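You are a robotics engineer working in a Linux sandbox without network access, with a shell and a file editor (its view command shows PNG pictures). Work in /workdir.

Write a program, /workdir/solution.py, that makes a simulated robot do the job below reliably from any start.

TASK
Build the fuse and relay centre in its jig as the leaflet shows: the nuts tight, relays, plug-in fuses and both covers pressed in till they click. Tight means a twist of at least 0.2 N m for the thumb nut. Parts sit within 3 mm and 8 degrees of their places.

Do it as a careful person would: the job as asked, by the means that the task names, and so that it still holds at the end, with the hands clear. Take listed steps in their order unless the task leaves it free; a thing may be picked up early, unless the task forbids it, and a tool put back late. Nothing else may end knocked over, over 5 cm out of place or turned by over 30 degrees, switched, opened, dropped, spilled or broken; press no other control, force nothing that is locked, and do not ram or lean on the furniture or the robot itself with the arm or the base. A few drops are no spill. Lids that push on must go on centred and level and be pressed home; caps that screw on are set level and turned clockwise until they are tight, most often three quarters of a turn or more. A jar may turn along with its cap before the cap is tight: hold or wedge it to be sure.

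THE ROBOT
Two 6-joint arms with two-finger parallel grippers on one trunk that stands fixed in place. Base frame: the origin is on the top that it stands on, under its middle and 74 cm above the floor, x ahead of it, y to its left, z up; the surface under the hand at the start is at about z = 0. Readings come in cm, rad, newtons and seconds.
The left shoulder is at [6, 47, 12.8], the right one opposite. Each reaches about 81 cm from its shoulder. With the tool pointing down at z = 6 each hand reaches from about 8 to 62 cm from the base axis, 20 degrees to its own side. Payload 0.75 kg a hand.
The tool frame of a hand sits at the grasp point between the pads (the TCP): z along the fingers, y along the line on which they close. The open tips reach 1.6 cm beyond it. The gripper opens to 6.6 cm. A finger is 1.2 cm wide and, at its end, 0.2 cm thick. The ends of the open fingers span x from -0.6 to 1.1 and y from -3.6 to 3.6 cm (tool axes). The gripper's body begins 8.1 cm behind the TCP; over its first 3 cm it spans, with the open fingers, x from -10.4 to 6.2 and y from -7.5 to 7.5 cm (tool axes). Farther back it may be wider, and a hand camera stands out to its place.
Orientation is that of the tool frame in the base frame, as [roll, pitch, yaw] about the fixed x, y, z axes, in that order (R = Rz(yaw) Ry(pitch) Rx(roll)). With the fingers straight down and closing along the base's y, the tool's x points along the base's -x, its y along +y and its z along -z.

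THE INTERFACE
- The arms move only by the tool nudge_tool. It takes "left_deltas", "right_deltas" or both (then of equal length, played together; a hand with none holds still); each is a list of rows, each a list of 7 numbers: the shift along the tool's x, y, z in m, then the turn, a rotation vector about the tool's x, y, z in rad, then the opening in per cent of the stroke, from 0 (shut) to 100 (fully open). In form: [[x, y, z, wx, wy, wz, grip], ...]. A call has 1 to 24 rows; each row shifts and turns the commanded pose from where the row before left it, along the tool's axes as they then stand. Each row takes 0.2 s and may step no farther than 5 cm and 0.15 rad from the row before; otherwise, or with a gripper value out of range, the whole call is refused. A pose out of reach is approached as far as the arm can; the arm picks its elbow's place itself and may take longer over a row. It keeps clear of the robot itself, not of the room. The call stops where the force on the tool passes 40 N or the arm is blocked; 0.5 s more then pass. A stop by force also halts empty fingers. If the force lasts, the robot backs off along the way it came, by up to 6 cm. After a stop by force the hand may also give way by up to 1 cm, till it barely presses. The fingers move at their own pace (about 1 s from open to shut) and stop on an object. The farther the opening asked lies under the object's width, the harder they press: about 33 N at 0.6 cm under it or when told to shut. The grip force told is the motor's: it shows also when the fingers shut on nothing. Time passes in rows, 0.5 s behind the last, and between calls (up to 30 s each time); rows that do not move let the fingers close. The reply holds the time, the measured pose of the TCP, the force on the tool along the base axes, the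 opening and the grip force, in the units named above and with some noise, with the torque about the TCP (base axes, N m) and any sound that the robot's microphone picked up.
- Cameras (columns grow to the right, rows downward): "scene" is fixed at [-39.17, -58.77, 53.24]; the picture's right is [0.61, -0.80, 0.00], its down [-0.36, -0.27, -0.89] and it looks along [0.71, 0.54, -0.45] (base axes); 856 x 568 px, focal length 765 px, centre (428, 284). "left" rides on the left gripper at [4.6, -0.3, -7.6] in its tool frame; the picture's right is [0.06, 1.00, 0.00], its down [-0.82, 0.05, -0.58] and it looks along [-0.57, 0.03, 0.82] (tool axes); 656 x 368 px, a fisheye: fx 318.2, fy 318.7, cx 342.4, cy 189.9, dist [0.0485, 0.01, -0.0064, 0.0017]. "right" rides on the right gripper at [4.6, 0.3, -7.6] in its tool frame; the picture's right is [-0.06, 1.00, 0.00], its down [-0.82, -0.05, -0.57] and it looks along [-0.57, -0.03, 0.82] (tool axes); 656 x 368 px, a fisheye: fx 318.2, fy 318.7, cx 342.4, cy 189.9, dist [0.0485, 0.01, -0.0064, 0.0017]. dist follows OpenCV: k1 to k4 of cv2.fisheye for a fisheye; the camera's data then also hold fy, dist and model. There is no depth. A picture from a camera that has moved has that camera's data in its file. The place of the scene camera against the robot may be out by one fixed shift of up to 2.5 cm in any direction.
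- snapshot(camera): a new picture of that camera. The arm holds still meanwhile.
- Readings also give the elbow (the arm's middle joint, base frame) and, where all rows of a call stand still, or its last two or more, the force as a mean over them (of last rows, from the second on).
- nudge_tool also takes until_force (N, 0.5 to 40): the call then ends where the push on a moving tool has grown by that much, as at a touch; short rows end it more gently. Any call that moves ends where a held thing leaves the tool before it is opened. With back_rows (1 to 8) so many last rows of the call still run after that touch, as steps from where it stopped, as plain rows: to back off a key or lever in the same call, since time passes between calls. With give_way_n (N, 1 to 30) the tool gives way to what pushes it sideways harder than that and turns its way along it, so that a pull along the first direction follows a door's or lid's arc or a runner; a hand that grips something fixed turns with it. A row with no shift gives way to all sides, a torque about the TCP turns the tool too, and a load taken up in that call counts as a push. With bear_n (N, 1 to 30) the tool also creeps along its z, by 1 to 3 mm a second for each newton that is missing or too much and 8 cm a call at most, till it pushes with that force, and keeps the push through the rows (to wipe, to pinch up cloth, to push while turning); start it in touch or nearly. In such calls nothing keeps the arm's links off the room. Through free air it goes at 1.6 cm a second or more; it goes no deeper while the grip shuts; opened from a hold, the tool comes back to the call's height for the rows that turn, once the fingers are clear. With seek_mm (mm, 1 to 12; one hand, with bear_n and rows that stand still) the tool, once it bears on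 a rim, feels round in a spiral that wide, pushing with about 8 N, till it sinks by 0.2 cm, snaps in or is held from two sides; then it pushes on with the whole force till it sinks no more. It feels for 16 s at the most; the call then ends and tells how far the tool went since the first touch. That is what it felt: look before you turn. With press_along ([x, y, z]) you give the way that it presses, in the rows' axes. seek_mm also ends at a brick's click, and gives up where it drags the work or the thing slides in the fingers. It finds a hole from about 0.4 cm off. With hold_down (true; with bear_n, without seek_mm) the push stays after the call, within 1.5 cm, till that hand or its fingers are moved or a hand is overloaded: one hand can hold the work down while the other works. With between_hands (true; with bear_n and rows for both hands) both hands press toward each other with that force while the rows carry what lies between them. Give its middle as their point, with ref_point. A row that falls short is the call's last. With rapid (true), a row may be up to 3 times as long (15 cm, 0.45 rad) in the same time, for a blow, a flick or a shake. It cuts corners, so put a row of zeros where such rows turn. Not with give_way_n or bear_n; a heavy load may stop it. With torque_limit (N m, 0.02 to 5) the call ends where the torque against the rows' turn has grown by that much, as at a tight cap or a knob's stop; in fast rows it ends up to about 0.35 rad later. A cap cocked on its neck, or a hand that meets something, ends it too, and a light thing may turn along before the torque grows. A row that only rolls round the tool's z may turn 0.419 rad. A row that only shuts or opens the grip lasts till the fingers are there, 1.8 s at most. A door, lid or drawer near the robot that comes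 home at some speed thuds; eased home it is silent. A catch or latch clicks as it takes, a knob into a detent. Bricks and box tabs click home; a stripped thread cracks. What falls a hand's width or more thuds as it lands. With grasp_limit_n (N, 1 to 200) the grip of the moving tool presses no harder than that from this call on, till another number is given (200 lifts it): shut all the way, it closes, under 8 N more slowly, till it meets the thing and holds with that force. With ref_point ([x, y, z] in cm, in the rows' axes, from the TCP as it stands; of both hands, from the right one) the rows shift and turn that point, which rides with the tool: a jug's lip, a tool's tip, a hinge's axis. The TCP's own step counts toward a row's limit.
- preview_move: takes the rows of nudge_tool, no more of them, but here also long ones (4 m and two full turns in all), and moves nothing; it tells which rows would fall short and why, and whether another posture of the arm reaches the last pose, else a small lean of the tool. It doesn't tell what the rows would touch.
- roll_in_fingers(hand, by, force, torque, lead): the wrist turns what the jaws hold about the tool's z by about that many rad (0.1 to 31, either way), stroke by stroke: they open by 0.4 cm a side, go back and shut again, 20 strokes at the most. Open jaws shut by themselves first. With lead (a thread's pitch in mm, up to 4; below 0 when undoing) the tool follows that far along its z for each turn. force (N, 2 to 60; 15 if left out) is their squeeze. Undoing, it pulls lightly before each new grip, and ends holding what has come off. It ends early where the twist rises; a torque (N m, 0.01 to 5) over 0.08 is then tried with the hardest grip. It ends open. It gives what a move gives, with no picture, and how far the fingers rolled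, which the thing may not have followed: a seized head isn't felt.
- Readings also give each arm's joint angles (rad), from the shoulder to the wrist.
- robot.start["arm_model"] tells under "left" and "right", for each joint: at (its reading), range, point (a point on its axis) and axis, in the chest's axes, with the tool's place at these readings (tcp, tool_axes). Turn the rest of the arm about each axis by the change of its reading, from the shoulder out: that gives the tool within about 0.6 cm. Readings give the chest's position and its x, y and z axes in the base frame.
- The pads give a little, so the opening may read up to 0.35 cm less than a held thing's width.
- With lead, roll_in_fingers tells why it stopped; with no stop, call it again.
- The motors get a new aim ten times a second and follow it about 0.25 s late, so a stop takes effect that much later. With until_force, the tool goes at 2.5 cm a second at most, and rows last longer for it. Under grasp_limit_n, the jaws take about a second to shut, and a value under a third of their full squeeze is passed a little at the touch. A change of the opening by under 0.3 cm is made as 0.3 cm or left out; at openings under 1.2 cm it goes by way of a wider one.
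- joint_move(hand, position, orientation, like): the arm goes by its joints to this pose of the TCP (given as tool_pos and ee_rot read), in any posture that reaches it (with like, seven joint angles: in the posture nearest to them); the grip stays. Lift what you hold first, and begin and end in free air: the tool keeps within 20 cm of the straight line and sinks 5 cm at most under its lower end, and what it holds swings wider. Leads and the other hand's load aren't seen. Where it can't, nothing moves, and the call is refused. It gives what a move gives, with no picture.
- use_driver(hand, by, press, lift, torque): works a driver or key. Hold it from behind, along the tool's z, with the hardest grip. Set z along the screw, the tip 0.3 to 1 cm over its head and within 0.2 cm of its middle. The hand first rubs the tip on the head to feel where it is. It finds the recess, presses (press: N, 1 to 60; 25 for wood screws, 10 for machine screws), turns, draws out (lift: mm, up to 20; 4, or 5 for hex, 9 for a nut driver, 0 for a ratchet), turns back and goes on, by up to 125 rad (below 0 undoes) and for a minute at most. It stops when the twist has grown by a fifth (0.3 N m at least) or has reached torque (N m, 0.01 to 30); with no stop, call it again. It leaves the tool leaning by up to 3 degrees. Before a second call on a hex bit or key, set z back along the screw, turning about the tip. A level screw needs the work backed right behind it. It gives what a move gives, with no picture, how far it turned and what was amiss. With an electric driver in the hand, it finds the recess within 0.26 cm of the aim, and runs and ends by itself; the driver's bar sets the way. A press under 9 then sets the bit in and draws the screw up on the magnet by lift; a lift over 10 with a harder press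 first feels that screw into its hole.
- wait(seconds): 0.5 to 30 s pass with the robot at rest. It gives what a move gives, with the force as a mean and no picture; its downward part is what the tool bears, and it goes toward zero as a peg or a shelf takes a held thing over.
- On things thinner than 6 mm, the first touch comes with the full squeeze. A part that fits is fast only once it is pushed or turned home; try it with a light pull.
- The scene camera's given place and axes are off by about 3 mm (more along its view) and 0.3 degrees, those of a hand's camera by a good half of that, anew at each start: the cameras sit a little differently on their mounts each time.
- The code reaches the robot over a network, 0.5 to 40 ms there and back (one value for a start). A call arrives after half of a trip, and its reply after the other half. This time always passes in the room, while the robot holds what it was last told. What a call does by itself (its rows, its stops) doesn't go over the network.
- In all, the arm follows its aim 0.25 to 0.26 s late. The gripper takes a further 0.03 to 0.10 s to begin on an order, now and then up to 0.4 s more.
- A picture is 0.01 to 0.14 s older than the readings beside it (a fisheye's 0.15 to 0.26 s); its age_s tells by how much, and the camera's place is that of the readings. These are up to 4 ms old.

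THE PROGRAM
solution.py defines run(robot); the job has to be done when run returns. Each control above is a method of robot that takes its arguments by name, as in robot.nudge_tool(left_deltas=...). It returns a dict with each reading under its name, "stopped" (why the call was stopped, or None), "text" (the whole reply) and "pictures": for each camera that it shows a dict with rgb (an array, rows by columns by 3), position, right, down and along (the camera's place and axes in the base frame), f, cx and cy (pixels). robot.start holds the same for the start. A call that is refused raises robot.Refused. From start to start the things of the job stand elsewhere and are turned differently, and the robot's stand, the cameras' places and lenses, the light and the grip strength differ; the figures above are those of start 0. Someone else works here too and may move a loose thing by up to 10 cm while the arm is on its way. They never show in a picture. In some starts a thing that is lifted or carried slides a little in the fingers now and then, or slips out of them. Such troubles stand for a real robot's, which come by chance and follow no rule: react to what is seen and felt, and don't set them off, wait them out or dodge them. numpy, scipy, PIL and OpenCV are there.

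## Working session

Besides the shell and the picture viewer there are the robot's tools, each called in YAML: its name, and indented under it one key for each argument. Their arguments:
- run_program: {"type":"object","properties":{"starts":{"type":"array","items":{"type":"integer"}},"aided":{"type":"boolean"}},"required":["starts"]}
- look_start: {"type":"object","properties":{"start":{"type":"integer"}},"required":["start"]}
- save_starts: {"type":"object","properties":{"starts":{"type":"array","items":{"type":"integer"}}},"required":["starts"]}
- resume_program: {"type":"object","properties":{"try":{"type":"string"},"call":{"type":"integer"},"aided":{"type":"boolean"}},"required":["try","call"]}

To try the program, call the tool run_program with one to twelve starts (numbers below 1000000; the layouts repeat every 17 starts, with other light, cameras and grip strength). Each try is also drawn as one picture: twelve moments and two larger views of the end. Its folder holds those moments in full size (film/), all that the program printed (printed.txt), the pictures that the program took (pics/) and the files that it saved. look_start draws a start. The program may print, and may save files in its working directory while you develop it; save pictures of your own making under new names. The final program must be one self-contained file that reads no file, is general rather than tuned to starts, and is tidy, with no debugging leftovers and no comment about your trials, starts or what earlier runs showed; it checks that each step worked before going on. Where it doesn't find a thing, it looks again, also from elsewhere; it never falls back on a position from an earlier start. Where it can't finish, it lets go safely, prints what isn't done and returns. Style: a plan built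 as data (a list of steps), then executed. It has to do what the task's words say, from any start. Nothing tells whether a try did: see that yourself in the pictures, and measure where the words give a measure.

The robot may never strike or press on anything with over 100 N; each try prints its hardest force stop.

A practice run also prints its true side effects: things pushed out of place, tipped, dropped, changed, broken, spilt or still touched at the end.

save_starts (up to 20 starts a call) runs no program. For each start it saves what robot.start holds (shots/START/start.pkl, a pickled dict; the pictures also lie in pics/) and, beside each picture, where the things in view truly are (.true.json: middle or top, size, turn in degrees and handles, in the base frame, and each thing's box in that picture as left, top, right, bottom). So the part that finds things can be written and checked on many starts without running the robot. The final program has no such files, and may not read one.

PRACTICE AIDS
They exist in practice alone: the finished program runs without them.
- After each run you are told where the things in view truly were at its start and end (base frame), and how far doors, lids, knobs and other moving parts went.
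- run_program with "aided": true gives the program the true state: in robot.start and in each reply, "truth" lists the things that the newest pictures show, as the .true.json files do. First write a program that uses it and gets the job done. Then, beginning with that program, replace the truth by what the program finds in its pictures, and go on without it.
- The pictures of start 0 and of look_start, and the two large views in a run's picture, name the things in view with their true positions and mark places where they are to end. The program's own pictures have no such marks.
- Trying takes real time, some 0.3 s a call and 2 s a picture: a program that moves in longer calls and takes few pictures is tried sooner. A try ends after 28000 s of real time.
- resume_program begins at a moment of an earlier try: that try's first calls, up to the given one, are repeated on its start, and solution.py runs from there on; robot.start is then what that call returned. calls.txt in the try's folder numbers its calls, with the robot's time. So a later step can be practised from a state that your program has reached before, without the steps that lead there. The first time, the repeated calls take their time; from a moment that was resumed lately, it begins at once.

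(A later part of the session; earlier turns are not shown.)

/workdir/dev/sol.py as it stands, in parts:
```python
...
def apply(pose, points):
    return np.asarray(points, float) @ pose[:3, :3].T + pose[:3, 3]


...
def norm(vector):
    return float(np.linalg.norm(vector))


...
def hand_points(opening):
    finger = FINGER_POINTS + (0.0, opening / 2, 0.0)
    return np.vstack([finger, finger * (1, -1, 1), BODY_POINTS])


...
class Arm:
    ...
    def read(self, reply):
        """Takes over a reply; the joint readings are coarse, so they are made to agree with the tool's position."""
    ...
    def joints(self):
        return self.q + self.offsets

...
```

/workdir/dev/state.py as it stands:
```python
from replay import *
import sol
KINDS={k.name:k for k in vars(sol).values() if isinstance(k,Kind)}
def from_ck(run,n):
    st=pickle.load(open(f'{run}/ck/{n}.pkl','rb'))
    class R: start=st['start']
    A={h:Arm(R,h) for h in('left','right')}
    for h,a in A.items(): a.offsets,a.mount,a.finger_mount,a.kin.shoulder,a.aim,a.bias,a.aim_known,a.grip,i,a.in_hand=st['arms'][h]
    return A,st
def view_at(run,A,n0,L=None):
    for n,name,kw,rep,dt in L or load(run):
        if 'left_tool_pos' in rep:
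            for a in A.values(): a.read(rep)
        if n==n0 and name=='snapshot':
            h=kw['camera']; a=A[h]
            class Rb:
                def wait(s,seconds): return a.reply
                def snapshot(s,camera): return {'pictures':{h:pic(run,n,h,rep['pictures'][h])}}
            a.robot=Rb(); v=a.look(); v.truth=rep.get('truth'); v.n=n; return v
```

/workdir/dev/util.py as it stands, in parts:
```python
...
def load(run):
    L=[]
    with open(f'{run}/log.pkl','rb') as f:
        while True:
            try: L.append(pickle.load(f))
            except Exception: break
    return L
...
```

run_program:
  starts: [20,21,22,23,24,26,27,28,29,30]
  aided: true

```text
start 20: the program ran to its end; ended at 417 s after 263 calls; force stops 0; side effects: none; picture: runs/025_start20/film.png
truly, at the start (base frame, cm): copper busbar middle [26.1, 40.2, 1.5], turned 147.0 degrees; strip fuse middle [18.4, 30.0, 0.7], turned -97.0 degrees; strip fuse middle [44.3, 35.3, 0.8], turned 12.0 degrees; power relay middle [7.9, -7.8, 1.3], turned -58.0 degrees; power relay middle [14.8, -0.5, 1.3], turned -152.0 degrees; micro relay middle [35.5, -41.7, 0.8], turned -167.0 degrees; micro relay middle [1.6, -22.9, 0.8], turned 91.0 degrees; plug-in fuse middle [13.1, -15.9, 0.5], turned 38.0 degrees; plug-in fuse middle [19.0, -16.1, 0.5], turned -129.0 degrees; plug-in fuse middle [42.6, -15.1, 0.5], turned 137.0 degrees; plug-in fuse middle [12.2, -23.8, 0.5], turned -144.0 degrees; plug-in fuse middle [44.2, -5.9, 0.5], turned 37.0 degrees; plug-in fuse middle [10.7, -31.7, 0.5], turned -125.0 degrees; thumb nut middle [21.5, 20.6, 1.2], turned -155.0 degrees; thumb nut middle [16.9, 10.3, 1.1], turned 46.0 degrees; thumb nut middle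 [43.0, 14.7, 1.1], turned -47.0 degrees
truly, at the end (base frame, cm): copper busbar middle [26.1, 40.2, 1.5], turned 147.0 degrees; strip fuse middle [18.4, 30.0, 0.7], turned -97.0 degrees; strip fuse middle [44.3, 35.3, 0.8], turned 12.0 degrees; power relay middle [7.9, -7.8, 1.3], turned -58.0 degrees; power relay middle [14.8, -0.5, 1.3], turned -152.0 degrees; micro relay middle [35.5, -41.7, 0.8], turned -167.0 degrees; micro relay middle [1.6, -22.9, 0.8], turned 91.0 degrees; plug-in fuse middle [13.1, -15.9, 0.5], turned 38.0 degrees; plug-in fuse middle [19.0, -16.1, 0.5], turned -129.0 degrees; plug-in fuse middle [42.6, -15.1, 0.5], turned 137.0 degrees; plug-in fuse middle [12.2, -23.8, 0.5], turned -144.0 degrees; plug-in fuse middle [44.2, -5.9, 0.5], turned 37.0 degrees; plug-in fuse middle [10.7, -31.7, 0.5], turned -125.0 degrees; thumb nut middle [21.5, 20.6, 1.2], turned -155.0 degrees; thumb nut middle [16.9, 10.3, 1.1], turned 46.0 degrees; thumb nut middle [43.0, 14.7, 1.1], turned -47.0 degrees
CKPT 51 calibrated

start 21: the program ran to its end; ended at 368 s after 247 calls; force stops 2, the hardest at 67 N; side effects: none; picture: runs/025_start21/film.png
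truly, at the start (base frame, cm): copper busbar middle [20.2, 40.6, 0.7], turned -109.0 degrees; strip fuse middle [45.9, 33.9, 0.7], turned -149.0 degrees; strip fuse middle [13.7, 31.0, 0.7], turned 172.0 degrees; power relay middle [40.8, -16.8, 1.3], turned -68.0 degrees; power relay middle [20.1, -17.8, 1.3], turned 66.0 degrees; micro relay middle [19.4, -22.2, 0.8], turned 168.0 degrees; micro relay middle [14.5, 0.5, 0.8], turned 50.0 degrees; plug-in fuse middle [26.9, -54.7, 0.5], turned -27.0 degrees; plug-in fuse middle [8.6, -16.1, 0.5], turned -175.0 degrees; plug-in fuse middle [20.6, -9.8, 0.5], turned -125.0 degrees; plug-in fuse middle [15.9, -27.3, 0.5], turned -106.0 degrees; plug-in fuse middle [14.5, -36.4, 0.5], turned -83.0 degrees; plug-in fuse middle [27.7, -27.8, 0.5], turned -151.0 degrees; thumb nut middle [55.5, 18.2, 1.1], turned -11.0 degrees; thumb nut middle [21.8, 29.3, 1.9], turned -166.0 degrees; thumb nut middle [15.9, 8.4, 1.1], turned 163.0 degrees
truly, at the end (base frame, cm): copper busbar middle [20.2, 40.6, 0.7], turned -109.0 degrees; strip fuse middle [45.9, 33.9, 0.7], turned -149.0 degrees; power relay middle [40.8, -16.8, 1.3], turned -68.0 degrees; power relay middle [20.1, -17.8, 1.3], turned 66.0 degrees; micro relay middle [19.4, -22.2, 0.8], turned 168.0 degrees; micro relay middle [14.5, 0.5, 0.8], turned 50.0 degrees; plug-in fuse middle [26.9, -54.7, 0.5], turned -27.0 degrees; plug-in fuse middle [8.6, -16.1, 0.5], turned -175.0 degrees; plug-in fuse middle [20.6, -9.8, 0.5], turned -125.0 degrees; plug-in fuse middle [15.9, -27.3, 0.5], turned -106.0 degrees; plug-in fuse middle [14.5, -36.4, 0.5], turned -83.0 degrees; plug-in fuse middle [27.7, -27.8, 0.5], turned -151.0 degrees; thumb nut middle [55.5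, 18.2, 1.1], turned -11.0 degrees; thumb nut middle [21.8, 29.3, 1.9], turned -166.0 degrees; thumb nut middle [12.4, 17.8, 1.3], turned -172.0 degrees; thumb nut middle [13.2, -10.1, 1.1], turned -106.0 degrees
CKPT 51 calibrated
trouble the arm was stopped on its way micro relay [19.4, -22.2, 0.8]
trouble the arm was stopped on its way plug-in fuse [15.9, -27.3, 0.5]

start 22: the program ran to its end; ended at 408 s after 255 calls; force stops 1, the hardest at 46 N; side effects: none; picture: runs/025_start22/film.png
truly, at the start (base frame, cm): copper busbar middle [48.2, 30.6, 0.7], turned 135.0 degrees; strip fuse middle [25.6, 26.5, 1.7], turned -23.0 degrees; strip fuse middle [16.7, 19.6, 0.7], turned -3.0 degrees; power relay middle [14.4, 8.5, 1.3], turned -39.0 degrees; power relay middle [23.5, -39.7, 1.3], turned 144.0 degrees; micro relay middle [16.9, 0.5, 0.8], turned -72.0 degrees; micro relay middle [43.9, 8.0, 0.8], turned 28.0 degrees; plug-in fuse middle [12.3, -7.7, 0.5], turned -65.0 degrees; plug-in fuse middle [15.6, -25.4, 0.5], turned 105.0 degrees; plug-in fuse middle [46.9, -39.8, 0.5], turned -68.0 degrees; plug-in fuse middle [20.6, -15.3, 0.5], turned -45.0 degrees; plug-in fuse middle [43.7, -9.5, 0.5], turned 63.0 degrees; plug-in fuse middle [39.3, -2.3, 1.0], turned 0.0 degrees; thumb nut middle [36.8, 55.2, 1.1], turned 180.0 degrees; thumb nut middle [20.1, 50.7, 1.1], turned 113.0 degrees; thumb nut middle [11.6, 30.1, 1.1], turned -75.0 degrees
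truly, at the end (base frame, cm): copper busbar middle [48.2, 30.6, 0.7], turned 135.0 degrees; strip fuse middle [25.6, 26.5, 1.7], turned -23.0 degrees; strip fuse middle [16.7, 19.6, 0.7], turned -3.0 degrees; power relay middle [14.4, 8.5, 1.3], turned -39.0 degrees; power relay middle [23.5, -39.7, 1.3], turned 144.0 degrees; micro relay middle [16.9, 0.5, 0.8], turned -72.0 degrees; micro relay middle [43.9, 8.0, 0.8], turned 28.0 degrees; plug-in fuse middle [12.3, -7.7, 0.5], turned -65.0 degrees; plug-in fuse middle [15.6, -25.4, 0.5], turned 105.0 degrees; plug-in fuse middle [46.9, -39.8, 0.5], turned -68.0 degrees; plug-in fuse middle [20.6, -15.3, 0.5], turned -45.0 degrees; plug-in fuse middle [43.7, -9.5, 0.5], turned 63.0 degrees; plug-in fuse middle [39.3, -2.3, 1.0], turned 0.0 degrees; thumb nut middle [36.8, 55.2, 1.1], turned 180.0 degrees; thumb nut middle [20.1, 50.7, 1.1], turned 113.0 degrees; thumb nut middle [11.6, 30.1, 1.1], turned -75.0 degrees
CKPT 51 calibrated
trouble the arm was stopped on its way thumb nut [36.8, 55.2, 1.1]

start 23: the program ran to its end; ended at 413 s after 264 calls; force stops 1, the hardest at 45 N; side effects: none; picture: runs/025_start23/film.png
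truly, at the start (base frame, cm): copper busbar middle [41.4, 12.2, 1.2], turned -170.0 degrees; strip fuse middle [39.3, 21.0, 1.6], turned 153.0 degrees; strip fuse middle [28.8, 34.9, 1.0], turned 172.0 degrees; power relay middle [2.5, -25.8, 1.3], turned -81.0 degrees; power relay middle [43.0, -50.8, 1.3], turned -76.0 degrees; micro relay middle [45.1, -23.4, 0.8], turned -55.0 degrees; micro relay middle [43.4, -5.6, 0.8], turned 96.0 degrees; plug-in fuse middle [17.7, -8.9, 0.5], turned 135.0 degrees; plug-in fuse middle [36.8, -27.4, 0.5], turned -173.0 degrees; plug-in fuse middle [23.1, -25.0, 0.9], turned -90.0 degrees; plug-in fuse middle [29.0, -25.1, 1.0], turned -90.0 degrees; plug-in fuse middle [34.8, -52.8, 0.5], turned 162.0 degrees; plug-in fuse middle [59.7, -50.6, 0.5], turned 130.0 degrees; thumb nut middle [18.3, 1.4, 1.1], turned 48.0 degrees; thumb nut middle [32.2, 26.7, 1.9], turned 86.0 degrees; thumb nut middle [9.6, -0.2, 1.1], turned -66.0 degrees
truly, at the end (base frame, cm): strip fuse middle [39.3, 21.0, 1.6], turned 153.0 degrees; strip fuse middle [29.0, 36.1, 0.9], turned 173.0 degrees; power relay middle [2.5, -25.8, 1.3], turned -81.0 degrees; power relay middle [43.0, -50.8, 1.3], turned -76.0 degrees; micro relay middle [45.1, -23.4, 0.8], turned -55.0 degrees; micro relay middle [43.4, -5.6, 0.8], turned 96.0 degrees; plug-in fuse middle [17.7, -8.9, 0.5], turned 135.0 degrees; plug-in fuse middle [36.8, -27.4, 0.5], turned -173.0 degrees; plug-in fuse middle [23.1, -25.0, 0.9], turned -90.0 degrees; plug-in fuse middle [29.0, -25.1, 1.0], turned -90.0 degrees; plug-in fuse middle [34.8, -52.8, 0.5], turned 162.0 degrees; plug-in fuse middle [59.7, -50.6, 0.5], turned 130.0 degrees; thumb nut middle [18.3, 1.4, 1.1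], turned 48.0 degrees; thumb nut middle [32.2, 26.7, 1.9], turned 86.0 degrees; thumb nut middle [9.6, -0.2, 1.1], turned -66.0 degrees; thumb nut middle [17.0, 38.8, 1.1], turned 163.0 degrees
CKPT 51 calibrated
trouble the arm was stopped on its way strip fuse [28.8, 34.9, 1.0]

start 24: the program crashed; ended at 182 s after 120 calls; force stops 0; side effects: none; picture: runs/025_start24/film.png
truly, at the start (base frame, cm): copper busbar middle [34.5, 35.4, 1.8], turned 1.0 degrees; strip fuse middle [41.7, 12.6, 0.7], turned -15.0 degrees; strip fuse middle [17.9, 6.3, 0.7], turned 76.0 degrees; power relay middle [21.6, -14.8, 1.8], turned 165.0 degrees; power relay middle [28.3, -53.4, 1.3], turned 44.0 degrees; micro relay middle [3.2, -26.9, 0.8], turned 145.0 degrees; micro relay middle [13.7, -15.4, 0.8], turned 86.0 degrees; plug-in fuse middle [15.1, -30.2, 0.5], turned 74.0 degrees; plug-in fuse middle [19.1, -22.8, 0.5], turned 174.0 degrees; plug-in fuse middle [17.0, -39.4, 0.5], turned -91.0 degrees; plug-in fuse middle [8.5, -14.7, 0.5], turned -42.0 degrees; plug-in fuse middle [47.2, -34.5, 0.5], turned -155.0 degrees; plug-in fuse middle [64.7, -32.4, 0.5], turned 92.0 degrees; thumb nut middle [9.7, 33.4, 1.1], turned 8.0 degrees; thumb nut middle [14.5, 23.8, 1.1], turned 116.0 degrees; thumb nut middle [44.9, 35.0, 1.9], turned -173.0 degrees
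truly, at the end (base frame, cm): copper busbar middle [34.5, 35.4, 1.8], turned 1.0 degrees; strip fuse middle [41.7, 12.6, 0.7], turned -15.0 degrees; strip fuse middle [17.9, 6.3, 0.7], turned 76.0 degrees; power relay middle [21.6, -14.8, 1.8], turned 165.0 degrees; power relay middle [28.3, -53.4, 1.3], turned 44.0 degrees; micro relay middle [3.2, -26.9, 0.8], turned 145.0 degrees; micro relay middle [13.7, -15.4, 0.8], turned 86.0 degrees; plug-in fuse middle [15.1, -30.2, 0.5], turned 74.0 degrees; plug-in fuse middle [19.1, -22.8, 0.5], turned 174.0 degrees; plug-in fuse middle [17.0, -39.4, 0.5], turned -91.0 degrees; plug-in fuse middle [8.5, -14.7, 0.5], turned -42.0 degrees; plug-in fuse middle [47.2, -34.5, 0.5], turned -155.0 degrees; plug-in fuse middle [64.7, -32.4, 0.5], turned 92.0 degrees; thumb nut middle [9.7, 33.4, 1.1], turned 8.0 degrees; thumb nut middle [14.5, 23.8, 1.1], turned 116.0 degrees; thumb nut middle [44.9, 35.0, 1.9], turned -173.0 degrees
CKPT 51 calibrated
Traceback (most recent call last):
  File "solution.py", line 1491, in run
    views.append(look_closely(b,arm,P,17 if t['name'] in('strip fuse','copper busbar') else 15,views)); robot.note('tag',tag=('close',t['name'],tuple(t['centre']),k))
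                 ~~~~~~~~~~~~^^^^^^^^^^^^^^^^^^^^^^^^^^^^^^^^^^^^^^^^^^^^^^^^^^^^^^^^^^^^^^^^^^^^^^^^
  File "solution.py", line 1345, in look_closely
    bench.travel(bench.use(arm), min(places, key=cost)[0])
    ~~~~~~~~~~~~^^^^^^^^^^^^^^^^^^^^^^^^^^^^^^^^^^^^^^^^^^
  File "solution.py", line 1146, in travel
    if not arm.follow(self.way(arm, goal)):
           ~~~~~~~~~~^^^^^^^^^^^^^^^^^^^^^
  File "solution.py", line 837, in follow
    if self.nudge(rows[first:first + 24], **options)["stopped"]:
       ~~~~~~~~~~^^^^^^^^^^^^^^^^^^^^^^^^^^^^^^^^^^^
  File "solution.py", line 815, in nudge
    self.read(self.robot.nudge_tool(**{self.hand + "_deltas": rows}, **options))
              ~~~~~~~~~~~~~~~~~~~~~^^^^^^^^^^^^^^^^^^^^^^^^^^^^^^^^^^^^^^^^^^^^
  File "solution.py", line 1442, in call
    try: rep=getattr(s.r,name)(**kw)
             ~~~~~~~~~~~~~~~~~^^^^^^
Refused: row 1 steps farther than a row can; nothing moved

start 26: the program ran to its end; ended at 414 s after 261 calls; force stops 0; side effects: none; picture: runs/025_start26/film.png
truly, at the start (base frame, cm): copper busbar middle [24.9, 23.2, 1.5], turned 13.0 degrees; strip fuse middle [25.4, 47.8, 0.7], turned -130.0 degrees; strip fuse middle [34.2, 26.5, 1.6], turned 147.0 degrees; power relay middle [21.0, -7.2, 1.7], turned 157.0 degrees; power relay middle [43.8, -37.9, 1.3], turned 168.0 degrees; micro relay middle [39.7, -9.4, 1.0], turned -48.0 degrees; micro relay middle [32.2, -17.4, 0.8], turned -174.0 degrees; plug-in fuse middle [23.0, -13.9, 1.3], turned -143.0 degrees; plug-in fuse middle [46.2, -24.6, 0.5], turned -24.0 degrees; plug-in fuse middle [39.1, -18.0, 0.5], turned 89.0 degrees; plug-in fuse middle [13.1, -7.0, 0.5], turned 162.0 degrees; plug-in fuse middle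 [13.8, -13.6, 0.5], turned -85.0 degrees; plug-in fuse middle [21.5, 0.4, 0.7], turned -145.0 degrees; thumb nut middle [12.2, 30.6, 1.1], turned 104.0 degrees; thumb nut middle [16.6, 25.4, 1.1], turned -40.0 degrees; thumb nut middle [17.9, 8.5, 1.1], turned 147.0 degrees
truly, at the end (base frame, cm): copper busbar middle [24.9, 23.2, 1.5], turned 13.0 degrees; strip fuse middle [25.4, 47.8, 0.7], turned -130.0 degrees; strip fuse middle [34.2, 26.5, 1.6], turned 147.0 degrees; power relay middle [21.0, -7.2, 1.7], turned 157.0 degrees; power relay middle [43.8, -37.9, 1.3], turned 168.0 degrees; micro relay middle [39.7, -9.4, 1.0], turned -48.0 degrees; micro relay middle [32.2, -17.4, 0.8], turned -174.0 degrees; plug-in fuse middle [23.0, -13.9, 1.3], turned -143.0 degrees; plug-in fuse middle [46.2, -24.6, 0.5], turned -24.0 degrees; plug-in fuse middle [39.1, -18.0, 0.5], turned 89.0 degrees; plug-in fuse middle [13.1, -7.0, 0.5], turned 162.0 degrees; plug-in fuse middle [13.8, -13.6, 0.5], turned -85.0 degrees; plug-in fuse middle [21.5, 0.4, 0.7], turned -145.0 degrees; thumb nut middle [2.5, 32.8, 1.1], turned 107.0 degrees; thumb nut middle [16.6, 25.4, 1.1], turned -40.0 degrees; thumb nut middle [17.9, 8.5, 1.1], turned 147.0 degrees
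CKPT 51 calibrated

start 27: the program crashed; ended at 263 s after 171 calls; force stops 0; side effects: none; picture: runs/025_start27/film.png
truly, at the start (base frame, cm): copper busbar middle [15.3, 26.6, 0.7], turned -67.0 degrees; strip fuse middle [13.8, 0.8, 0.7], turned 92.0 degrees; strip fuse middle [18.6, 12.0, 0.7], turned -117.0 degrees; power relay middle [9.1, -21.4, 1.3], turned -176.0 degrees; power relay middle [61.1, -19.2, 1.3], turned 57.0 degrees; micro relay middle [38.4, -48.2, 0.8], turned -7.0 degrees; micro relay middle [45.7, 2.2, 0.8], turned -134.0 degrees; plug-in fuse middle [24.4, -50.1, 0.5], turned -106.0 degrees; plug-in fuse middle [16.2, -16.0, 0.5], turned -134.0 degrees; plug-in fuse middle [9.2, -8.4, 0.5], turned -113.0 degrees; plug-in fuse middle [31.4, -46.4, 0.5], turned -3.0 degrees; plug-in fuse middle [44.8, -10.9, 0.5], turned 23.0 degrees; plug-in fuse middle [18.5, -8.7, 0.5], turned -175.0 degrees; thumb nut middle [26.9, 18.3, 1.9], turned -177.0 degrees; thumb nut middle [9.4, 11.7, 1.1], turned -11.0 degrees; thumb nut middle [18.1, 42.5, 1.1], turned -73.0 degrees
truly, at the end (base frame, cm): copper busbar middle [15.3, 26.6, 0.7], turned -67.0 degrees; strip fuse middle [13.8, 0.8, 0.7], turned 92.0 degrees; strip fuse middle [18.6, 12.0, 0.7], turned -117.0 degrees; power relay middle [9.1, -21.4, 1.3], turned -176.0 degrees; power relay middle [61.1, -19.2, 1.3], turned 57.0 degrees; micro relay middle [38.4, -48.2, 0.8], turned -7.0 degrees; micro relay middle [45.7, 2.2, 0.8], turned -134.0 degrees; plug-in fuse middle [24.4, -50.1, 0.5], turned -106.0 degrees; plug-in fuse middle [16.2, -16.0, 0.5], turned -134.0 degrees; plug-in fuse middle [9.2, -8.4, 0.5], turned -113.0 degrees; plug-in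 fuse middle [31.4, -46.4, 0.5], turned -3.0 degrees; plug-in fuse middle [44.8, -10.9, 0.5], turned 23.0 degrees; plug-in fuse middle [18.5, -8.7, 0.5], turned -175.0 degrees; thumb nut middle [26.9, 18.3, 1.9], turned -177.0 degrees; thumb nut middle [9.4, 11.7, 1.1], turned -11.0 degrees; thumb nut middle [18.1, 42.5, 1.1], turned -73.0 degrees
CKPT 51 calibrated
Traceback (most recent call last):
  File "solution.py", line 1491, in run
    views.append(look_closely(b,arm,P,17 if t['name'] in('strip fuse','copper busbar') else 15,views)); robot.note('tag',tag=('close',t['name'],tuple(t['centre']),k))
                 ~~~~~~~~~~~~^^^^^^^^^^^^^^^^^^^^^^^^^^^^^^^^^^^^^^^^^^^^^^^^^^^^^^^^^^^^^^^^^^^^^^^^
  File "solution.py", line 1345, in look_closely
    bench.travel(bench.use(arm), min(places, key=cost)[0])
                 ~~~~~~~~~^^^^^
  File "solution.py", line 1156, in use
    self.park(other)
    ~~~~~~~~~^^^^^^^
  File "solution.py", line 1150, in park
    self.travel(arm, tool_down((24.0, 52.0 * arm.side, 24.0)))
    ~~~~~~~~~~~^^^^^^^^^^^^^^^^^^^^^^^^^^^^^^^^^^^^^^^^^^^^^^^
  File "solution.py", line 1146, in travel
    if not arm.follow(self.way(arm, goal)):
           ~~~~~~~~~~^^^^^^^^^^^^^^^^^^^^^
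  File "solution.py", line 837, in follow
    if self.nudge(rows[first:first + 24], **options)["stopped"]:
       ~~~~~~~~~~^^^^^^^^^^^^^^^^^^^^^^^^^^^^^^^^^^^
  File "solution.py", line 815, in nudge
    self.read(self.robot.nudge_tool(**{self.hand + "_deltas": rows}, **options))
              ~~~~~~~~~~~~~~~~~~~~~^^^^^^^^^^^^^^^^^^^^^^^^^^^^^^^^^^^^^^^^^^^^
  File "solution.py", line 1442, in call
    try: rep=getattr(s.r,name)(**kw)
             ~~~~~~~~~~~~~~~~~^^^^^^
Refused: row 11 steps farther than a row can; nothing moved

start 28: the program ran to its end; ended at 408 s after 268 calls; force stops 0; side effects: none; picture: runs/025_start28/film.png
truly, at the start (base frame, cm): copper busbar middle [16.7, 23.5, 0.7], turned -154.0 degrees; strip fuse middle [15.8, 0.7, 0.7], turned 149.0 degrees; strip fuse middle [43.8, 21.8, 0.8], turned 140.0 degrees; power relay middle [21.0, -17.4, 1.5], turned 179.0 degrees; power relay middle [33.3, -25.8, 1.3], turned -113.0 degrees; micro relay middle [37.0, -56.7, 0.8], turned -70.0 degrees; micro relay middle [14.3, -5.8, 0.8], turned -141.0 degrees; plug-in fuse middle [20.3, -7.6, 0.5], turned -23.0 degrees; plug-in fuse middle [43.1, -21.5, 0.5], turned -153.0 degrees; plug-in fuse middle [59.8, -34.4, 0.5], turned 70.0 degrees; plug-in fuse middle [43.5, -28.2, 0.5], turned 62.0 degrees; plug-in fuse middle [22.6, -54.3, 0.5], turned -75.0 degrees; plug-in fuse middle [21.7, -23.4, 0.7], turned -174.0 degrees; thumb nut middle [34.6, 31.6, 1.9], turned -69.0 degrees; thumb nut middle [27.4, 42.2, 1.1], turned 50.0 degrees; thumb nut middle [11.9, 13.7, 1.1], turned 171.0 degrees
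truly, at the end (base frame, cm): copper busbar middle [7.9, 20.7, 0.7], turned -144.0 degrees; strip fuse middle [15.8, 0.7, 0.7], turned 149.0 degrees; strip fuse middle [43.8, 21.8, 0.8], turned 140.0 degrees; power relay middle [21.0, -17.4, 1.5], turned 179.0 degrees; power relay middle [33.3, -25.8, 1.3], turned -113.0 degrees; micro relay middle [37.0, -56.7, 0.8], turned -70.0 degrees; micro relay middle [14.3, -5.8, 0.8], turned -141.0 degrees; plug-in fuse middle [20.3, -7.6, 0.5], turned -23.0 degrees; plug-in fuse middle [43.1, -21.5, 0.5], turned -153.0 degrees; plug-in fuse middle [59.8, -34.4, 0.5], turned 70.0 degrees; plug-in fuse middle [43.5, -28.2, 0.5], turned 62.0 degrees; plug-in fuse middle [22.6, -54.3, 0.5], turned -75.0 degrees; plug-in fuse middle [21.7, -23.4, 0.7], turned -174.0 degrees; thumb nut middle [34.6, 31.6, 1.9], turned -69.0 degrees; thumb nut middle [27.4, 42.2, 1.1], turned 50.0 degrees; thumb nut middle [11.9, 13.7, 1.1], turned 171.0 degrees
CKPT 51 calibrated

start 29: the program ran to its end; ended at 418 s after 261 calls; force stops 0; side effects: none; picture: runs/025_start29/film.png
truly, at the start (base frame, cm): copper busbar middle [18.4, 10.9, 0.7], turned 23.0 degrees; strip fuse middle [19.6, 48.3, 0.7], turned 118.0 degrees; strip fuse middle [30.7, 21.5, 1.1], turned 34.0 degrees; power relay middle [15.9, -4.7, 1.3], turned 18.0 degrees; power relay middle [34.5, -40.2, 1.3], turned -32.0 degrees; micro relay middle [19.3, -13.7, 0.8], turned 168.0 degrees; micro relay middle [44.5, 3.8, 0.8], turned 47.0 degrees; plug-in fuse middle [38.9, -15.7, 0.5], turned 71.0 degrees; plug-in fuse middle [12.6, -19.0, 0.5], turned 67.0 degrees; plug-in fuse middle [32.3, -46.7, 0.5], turned -158.0 degrees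; plug-in fuse middle [9.8, 0.1, 0.5], turned 55.0 degrees; plug-in fuse middle [43.6, -3.2, 0.5], turned -7.0 degrees; plug-in fuse middle [29.2, -17.7, 0.5], turned -10.0 degrees; thumb nut middle [24.6, 21.8, 1.3], turned 177.0 degrees; thumb nut middle [12.8, 10.0, 1.1], turned 21.0 degrees; thumb nut middle [42.4, 9.2, 1.1], turned -112.0 degrees
truly, at the end (base frame, cm): copper busbar middle [18.4, 10.9, 0.7], turned 23.0 degrees; strip fuse middle [19.6, 48.3, 0.7], turned 118.0 degrees; strip fuse middle [30.7, 21.5, 1.1], turned 34.0 degrees; power relay middle [15.9, -4.7, 1.3], turned 18.0 degrees; power relay middle [34.5, -40.2, 1.3], turned -32.0 degrees; micro relay middle [19.3, -13.7, 0.8], turned 168.0 degrees; micro relay middle [44.5, 3.8, 0.8], turned 47.0 degrees; plug-in fuse middle [38.9, -15.7, 0.5], turned 71.0 degrees; plug-in fuse middle [12.6, -19.0, 0.5], turned 67.0 degrees; plug-in fuse middle [32.3, -46.7, 0.5], turned -158.0 degrees; plug-in fuse middle [9.8, 0.1, 0.5], turned 55.0 degrees; plug-in fuse middle [43.6, -3.2, 0.5], turned -7.0 degrees; plug-in fuse middle [29.2, -17.7, 0.5], turned -10.0 degrees; thumb nut middle [24.6, 21.8, 1.3], turned 177.0 degrees; thumb nut middle [12.8, 10.0, 1.1], turned 21.0 degrees; thumb nut middle [42.4, 9.2, 1.1], turned -112.0 degrees
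CKPT 51 calibrated
trouble it cannot be seen from anywhere short cover [55.8, 41.9, 3.2]

start 30: the program ran to its end; ended at 393 s after 254 calls; force stops 1, the hardest at 46 N; side effects: none; picture: runs/025_start30/film.png
truly, at the start (base frame, cm): copper busbar middle [19.1, 6.0, 0.7], turned 76.0 degrees; strip fuse middle [13.2, 13.4, 0.9], turned 172.0 degrees; strip fuse middle [60.1, 22.6, 0.7], turned 81.0 degrees; power relay middle [23.3, -38.0, 2.7], turned 0.0 degrees; power relay middle [26.8, -50.2, 1.3], turned 26.0 degrees; micro relay middle [14.6, -14.6, 0.8], turned -91.0 degrees; micro relay middle [8.2, -22.4, 0.8], turned 179.0 degrees; plug-in fuse middle [29.1, -56.1, 0.5], turned 77.0 degrees; plug-in fuse middle [13.3, -35.8, 0.5], turned -163.0 degrees; plug-in fuse middle [39.7, -7.3, 0.7], turned -12.0 degrees; plug-in fuse middle [41.6, -20.0, 0.5], turned 76.0 degrees; plug-in fuse middle [38.0, -26.3, 0.5], turned -119.0 degrees; plug-in fuse middle [30.6, -27.8, 0.5], turned 114.0 degrees; thumb nut middle [37.5, 16.0, 1.1], turned -9.0 degrees; thumb nut middle [42.6, 5.3, 1.1], turned -179.0 degrees; thumb nut middle [11.8, -7.3, 1.1], turned -119.0 degrees
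truly, at the end (base frame, cm): copper busbar middle [19.1, 6.0, 0.7], turned 76.0 degrees; strip fuse middle [13.2, 13.4, 0.9], turned 172.0 degrees; power relay middle [24.7, -40.3, 2.7], turned 4.0 degrees; power relay middle [26.8, -50.2, 1.3], turned 26.0 degrees; micro relay middle [14.6, -14.6, 0.8], turned -91.0 degrees; micro relay middle [8.2, -22.4, 0.8], turned 179.0 degrees; plug-in fuse middle [29.1, -56.1, 0.5], turned 77.0 degrees; plug-in fuse middle [18.7, -31.7, 0.5], turned -158.0 degrees; plug-in fuse middle [39.7, -7.3, 0.7], turned -12.0 degrees; plug-in fuse middle [41.6, -20.0, 0.5], turned 76.0 degrees; plug-in fuse middle [38.0, -26.3, 0.5], turned -119.0 degrees; plug-in fuse middle [30.6, -27.8, 0.5], turned 114.0 degrees; thumb nut middle [37.5, 16.0, 1.1], turned -9.0 degrees; thumb nut middle [42.6, 5.3, 1.1], turned -179.0 degrees; thumb nut middle [11.8, -7.3, 1.1], turned -119.0 degrees; thumb nut middle [18.2, -5.4, 1.1], turned 70.0 degrees
CKPT 51 calibrated
trouble it cannot be seen from anywhere strip fuse [60.1, 22.6, 0.7]
trouble the arm was stopped on its way micro relay [14.6, -14.6, 0.8]
```

```bash
cd /workdir; grep -h trouble runs/025_*/printed.txt
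```

```text
trouble the arm was stopped on its way micro relay [19.4, -22.2, 0.8]
trouble the arm was stopped on its way plug-in fuse [15.9, -27.3, 0.5]
trouble the arm was stopped on its way thumb nut [36.8, 55.2, 1.1]
trouble the arm was stopped on its way strip fuse [28.8, 34.9, 1.0]
trouble it cannot be seen from anywhere short cover [55.8, 41.9, 3.2]
trouble it cannot be seen from anywhere strip fuse [60.1, 22.6, 0.7]
trouble the arm was stopped on its way micro relay [14.6, -14.6, 0.8]
```

```bash
cd /workdir; export OMP_NUM_THREADS=1 OPENBLAS_NUM_THREADS=1; cat > tmp/stops.py <<'E'
import sys; sys.path.insert(0,'dev')
from state import *
for run in sys.argv[1:]:
    A,st=from_ck(run,51); prev=None
    for n,name,kw,rep,dt in load(run):
        if 'refused' in rep:
            h=[k for k in kw if 'deltas' in k][0]; R=np.array(kw[h]); print(run[5:],n,'REFUSED',np.linalg.norm(R[:,:3],axis=1).max().round(4),np.linalg.norm(R[:,3:6],axis=1).max().round(3))
        if 'left_tool_pos' not in rep: continue
        if name=='nudge_tool':
            h=[k for k in kw if 'deltas' in k][0][:-7]; a=A[h]; q0=a.joints.copy(); T0=a.tool; a.read(rep)
            if rep['stopped'] or 'reach' in rep['text']:
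                T=a.tool; P=apply(T,hand_points(6.6)); 
                print(run[5:],n,h,len(kw[h+'_deltas']),[l[:170] for l in rep['text'].splitlines() if 'stopped' in l or 'reach' in l]); print('   from',T0[:3,3].round(1),q0.round(2),'at',T[:3,3].round(1),a.joints.round(2),'lowest',P[P[:,2].argmin()].round(1))
        for a in A.values(): a.read(rep)
        for t in rep.get('truth',[]):
            if 'cover' in t['name'] and prev!=t: print(t); prev=t
E
python3 tmp/stops.py runs/024_* runs/025_* | cut -c1-330
```

```text
{'name': 'short cover', 'centre': [58.2, 28.6, 3.2], 'size': [11.1, 11.1, 6.3], 'yaw': 113.0, 'tilt': 0, 'foot_top_z': [0.0, 6.3]}
025_start21 199 right 18 ["right hand out of reach, approached as far as the arm can: row 6 (row 6: the arm would meet the robot's body; short by 0.1 cm and 0.087 rad)"]
   from [ 15.7 -35.4   6.9] [ 0.87 -0.26  2.46  0.01  1.31 -0.01] at [ 16.3 -35.8   6.5] [ 0.75 -0.25  2.47  0.06  1.3  -0.69] lowest [ 19.1 -36.6   4.2]
025_start21 202 right 24 ["right hand out of reach, approached as far as the arm can: row 11 (row 11: the arm would meet the robot's body; short by 0.1 cm and 0.052 rad)"]
   from [ 16.2 -35.8   6.5] [ 0.75 -0.25  2.47  0.06  1.29 -0.69] at [ 16.3 -35.    4.8] [0.69 0.01 2.37 0.14 1.38 0.54] lowest [ 15.2 -32.1   2.8]
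025_start21 203 right 11 ["right hand out of reach, approached as far as the arm can: row 1 (row 1: the arm would meet the robot's body; short by 0.1 cm and 0.122 rad)"]
   from [ 16.3 -35.    4.8] [0.69 0.01 2.37 0.14 1.38 0.54] at [ 16.3 -35.    4.8] [0.69 0.01 2.37 0.14 1.38 0.55] lowest [ 15.3 -32.1   2.8]
025_start21 206 right 20 ['stopped in row 10 (right hand): the force on the tool passed its limit at 46 N (the readings are from after the stop); the commanded pose is now the measured one']
   from [ 16.4 -35.    4.8] [0.69 0.01 2.37 0.14 1.38 0.55] at [ 16.4 -34.5   4.3] [ 0.87  0.28  2.2   0.01  1.6  -0.23] lowest [ 26.  -23.2   0.6]
025_start21 208 right 6 ['stopped in row 5 (right hand): the force on the tool passed its limit at 67 N (the readings are from after the stop); the commanded pose is now the measured one']
   from [ 16.4 -34.5   4.3] [ 0.87  0.28  2.2   0.01  1.6  -0.23] at [ 16.1 -34.1   4.6] [ 0.91  0.22  2.22 -0.01  1.56 -0.12] lowest [ 26.2 -22.8   2. ]
025_start22 150 left 18 ["left hand out of reach, approached as far as the arm can: row 10 (row 10: the arm would meet the robot's body; short by 0.1 cm and 0.122 rad)"]
   from [21.8 51.2  7.2] [ 0.26 -0.23  2.41 -0.    1.32 -0.  ] at [21.3 52.4  6.7] [ 0.48 -0.22  2.43 -0.12  1.3   1.28] lowest [23.2 54.2  4. ]
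025_start22 154 left 11 ['left hand out of reach, approached as far as the arm can: row 10 (row 10: joint 6 at its end (1 is at the shoulder); short by 0.3 cm and 0.14 rad)']
   from [22.7 50.2  4.1] [ 0.26  0.27  2.19 -0.06  1.58 -1.86] at [23.9 50.3  3.3] [ 0.16  0.42  2.09  0.03  1.68 -3.02] lowest [22.9 53.6  1.6]
025_start22 157 left 24 ['stopped in row 4 (left hand): the force on the tool passed its limit at 46 N (the readings are from after the stop); the commanded pose is now the measured one']
   from [23.9 50.3  3.3] [ 0.16  0.42  2.09  0.03  1.68 -3.02] at [22.5 49.4  2.2] [ 0.18  0.5   2.11 -0.03  1.69 -2.98] lowest [31.8 51.6 -0.6]
{'name': 'short cover', 'centre': [57.9, 43.6, 3.2], 'size': [11.1, 11.1, 6.3], 'yaw': 117.0, 'tilt': 0, 'foot_top_z': [0.0, 6.3]}
025_start23 160 left 18 ["left hand out of reach, approached as far as the arm can: row 8 (row 8: the arm would meet the robot's body; short by 0.1 cm and 0.052 rad)"]
   from [18.6 38.2  7.6] [-0.61 -0.28  2.44 -0.    1.33  0.  ] at [19.  39.1  7. ] [-0.42 -0.26  2.46 -0.1   1.31  1.11] lowest [21.7 39.4  4.4]
025_start23 164 left 11 ['left hand out of reach, approached as far as the arm can: row 9 (row 9: joint 6 at its end (1 is at the shoulder); short by 0.2 cm and 0.087 rad)']
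   from [20.3 36.3  4.3] [-0.56  0.27  2.17 -0.08  1.58 -1.96] at [21.4 35.6  3.4] [-0.64  0.42  2.06  0.    1.67 -3.03] lowest [23.  38.6  1.6]
025_start23 167 left 24 ['stopped in row 4 (left hand): the force on the tool passed its limit at 45 N (the readings are from after the stop); the commanded pose is now the measured one']
   from [21.4 35.6  3.4] [-0.64  0.42  2.06  0.    1.67 -3.03] at [19.8 36.2  2.8] [-0.62  0.49  2.08 -0.04  1.71 -3.02] lowest [28.  31.3  0.2]
{'name': 'short cover', 'centre': [52.3, 28.6, 3.2], 'size': [11.1, 11.1, 6.3], 'yaw': -69.0, 'tilt': 0, 'foot_top_z': [0.0, 6.3]}
025_start24 113 left 18 ["left hand out of reach, approached as far as the arm can: row 15 (row 15: the arm would meet the robot's body; short by 0.1 cm and 0.122 rad)"]
   from [10.2 32.2  7.4] [-1.29 -0.26  2.44  0.    1.34  0.  ] at [12.4 32.7  6.6] [-0.93 -0.24  2.47 -0.18  1.29  2.05] lowest [13.3 29.9  4.1]
025_start24 116 left 24 ["left hand out of reach, approached as far as the arm can: row 3 (row 3: the arm would meet the robot's body; short by 0.1 cm and 0.105 rad)"]
   from [12.4 32.7  6.6] [-0.93 -0.24  2.47 -0.18  1.29  2.05] at [12.  32.9  6.2] [-0.96 -0.21  2.47 -0.16  1.3   1.74] lowest [13.6 30.8  3.4]
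025_start24 117 left 11 ["left hand out of reach, approached as far as the arm can: row 1 (row 1: the arm would meet the robot's body; short by 0.2 cm and 0.122 rad)"]
   from [12.  32.9  6.2] [-0.96 -0.21  2.47 -0.16  1.3   1.74] at [12.  32.9  6.2] [-0.97 -0.21  2.47 -0.16  1.3   1.74] lowest [13.6 30.8  3.4]
025_start24 120 REFUSED 0.0161 0.16
025_start27 159 left 18 ["left hand out of reach, approached as far as the arm can: row 6 (row 6: the arm would meet the robot's body; short by 0.2 cm and 0.122 rad)"]
   from [20.  42.4  7.3] [-0.31 -0.29  2.46 -0.    1.33 -0.  ] at [20.1 43.   7.1] [-0.19 -0.28  2.47 -0.07  1.33  0.69] lowest [22.1 45.2  4.8]
025_start27 163 left 11 ['left hand out of reach, approached as far as the arm can: row 7 (row 7: joint 6 at its end (1 is at the shoulder); short by 0.1 cm and 0.07 rad)']
   from [22.3 41.9  4.2] [-0.16  0.27  2.19 -0.12  1.59 -2.21] at [23.2 41.9  3.5] [-0.2   0.4   2.11 -0.08  1.67 -3.04] lowest [23.  45.3  1.6]
025_start27 166 left 24 ['left hand out of reach, approached as far as the arm can: row 1 (row 1: joint 6 at its end (1 is at the shoulder); short by 0.7 cm and 0.105 rad)']
   from [23.2 41.9  3.5] [-0.2   0.4   2.1  -0.08  1.67 -3.04] at [23.2 42.1  3.4] [-0.19  0.41  2.1  -0.08  1.68 -3.04] lowest [23.  45.5  1.5]
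025_start27 167 left 9 ['left hand out of reach, approached as far as the arm can: row 9 (row 9: joint 5 at its end (1 is at the shoulder); short by 0.5 cm and 0.035 rad)']
   from [23.2 42.1  3.4] [-0.19  0.41  2.1  -0.08  1.68 -3.04] at [29.4 37.4 10.5] [-0.36  0.57  1.68 -0.04  2.2  -2.15] lowest [39.3 36.1  5.2]
025_start27 171 REFUSED 0.0169 0.166
{'name': 'short cover', 'centre': [55.8, 41.9, 3.2], 'size': [11.1, 11.1, 6.3], 'yaw': -13.0, 'tilt': 0, 'foot_top_z': [0.0, 6.3]}
{'name': 'short cover', 'centre': [45.2, 27.0, 3.2], 'size': [11.1, 11.1, 6.3], 'yaw': -122.0, 'tilt': 0, 'foot_top_z': [0.0, 6.3]}
025_start30 233 right 18 ["right hand out of reach, approached as far as the arm can: row 9 (row 9: the arm would meet the robot's body; short by 0.2 cm and 0.122 rad)"]
   from [ 14.8 -34.4   6.7] [ 0.97 -0.24  2.45 -0.    1.31 -0.  ] at [ 15.6 -35.1   6.3] [ 0.76 -0.24  2.47  0.1   1.29 -1.17] lowest [ 18.1 -34.3   3.7]
025_start30 237 right 11 ['right hand out of reach, approached as far as the arm can: row 10 (row 10: joint 6 at its end (1 is at the shoulder); short by 0.2 cm and 0.122 rad)']
   from [ 15.3 -32.    4. ] [0.94 0.27 2.18 0.07 1.57 1.89] at [ 16.3 -31.    2.8] [ 1.02  0.43  2.07 -0.03  1.65  3.06] lowest [ 18.9 -33.3   1.1]
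025_start30 240 right 24 ['stopped in row 4 (right hand): the force on the tool passed its limit at 46 N (the readings are from after the stop); the commanded pose is now the measured one']
   from [ 16.3 -31.    2.8] [ 1.03  0.43  2.07 -0.03  1.65  3.06] at [ 15.1 -32.3   2. ] [1.   0.51 2.08 0.02 1.7  3.04] lowest [ 20.8 -24.7  -0.7]
```

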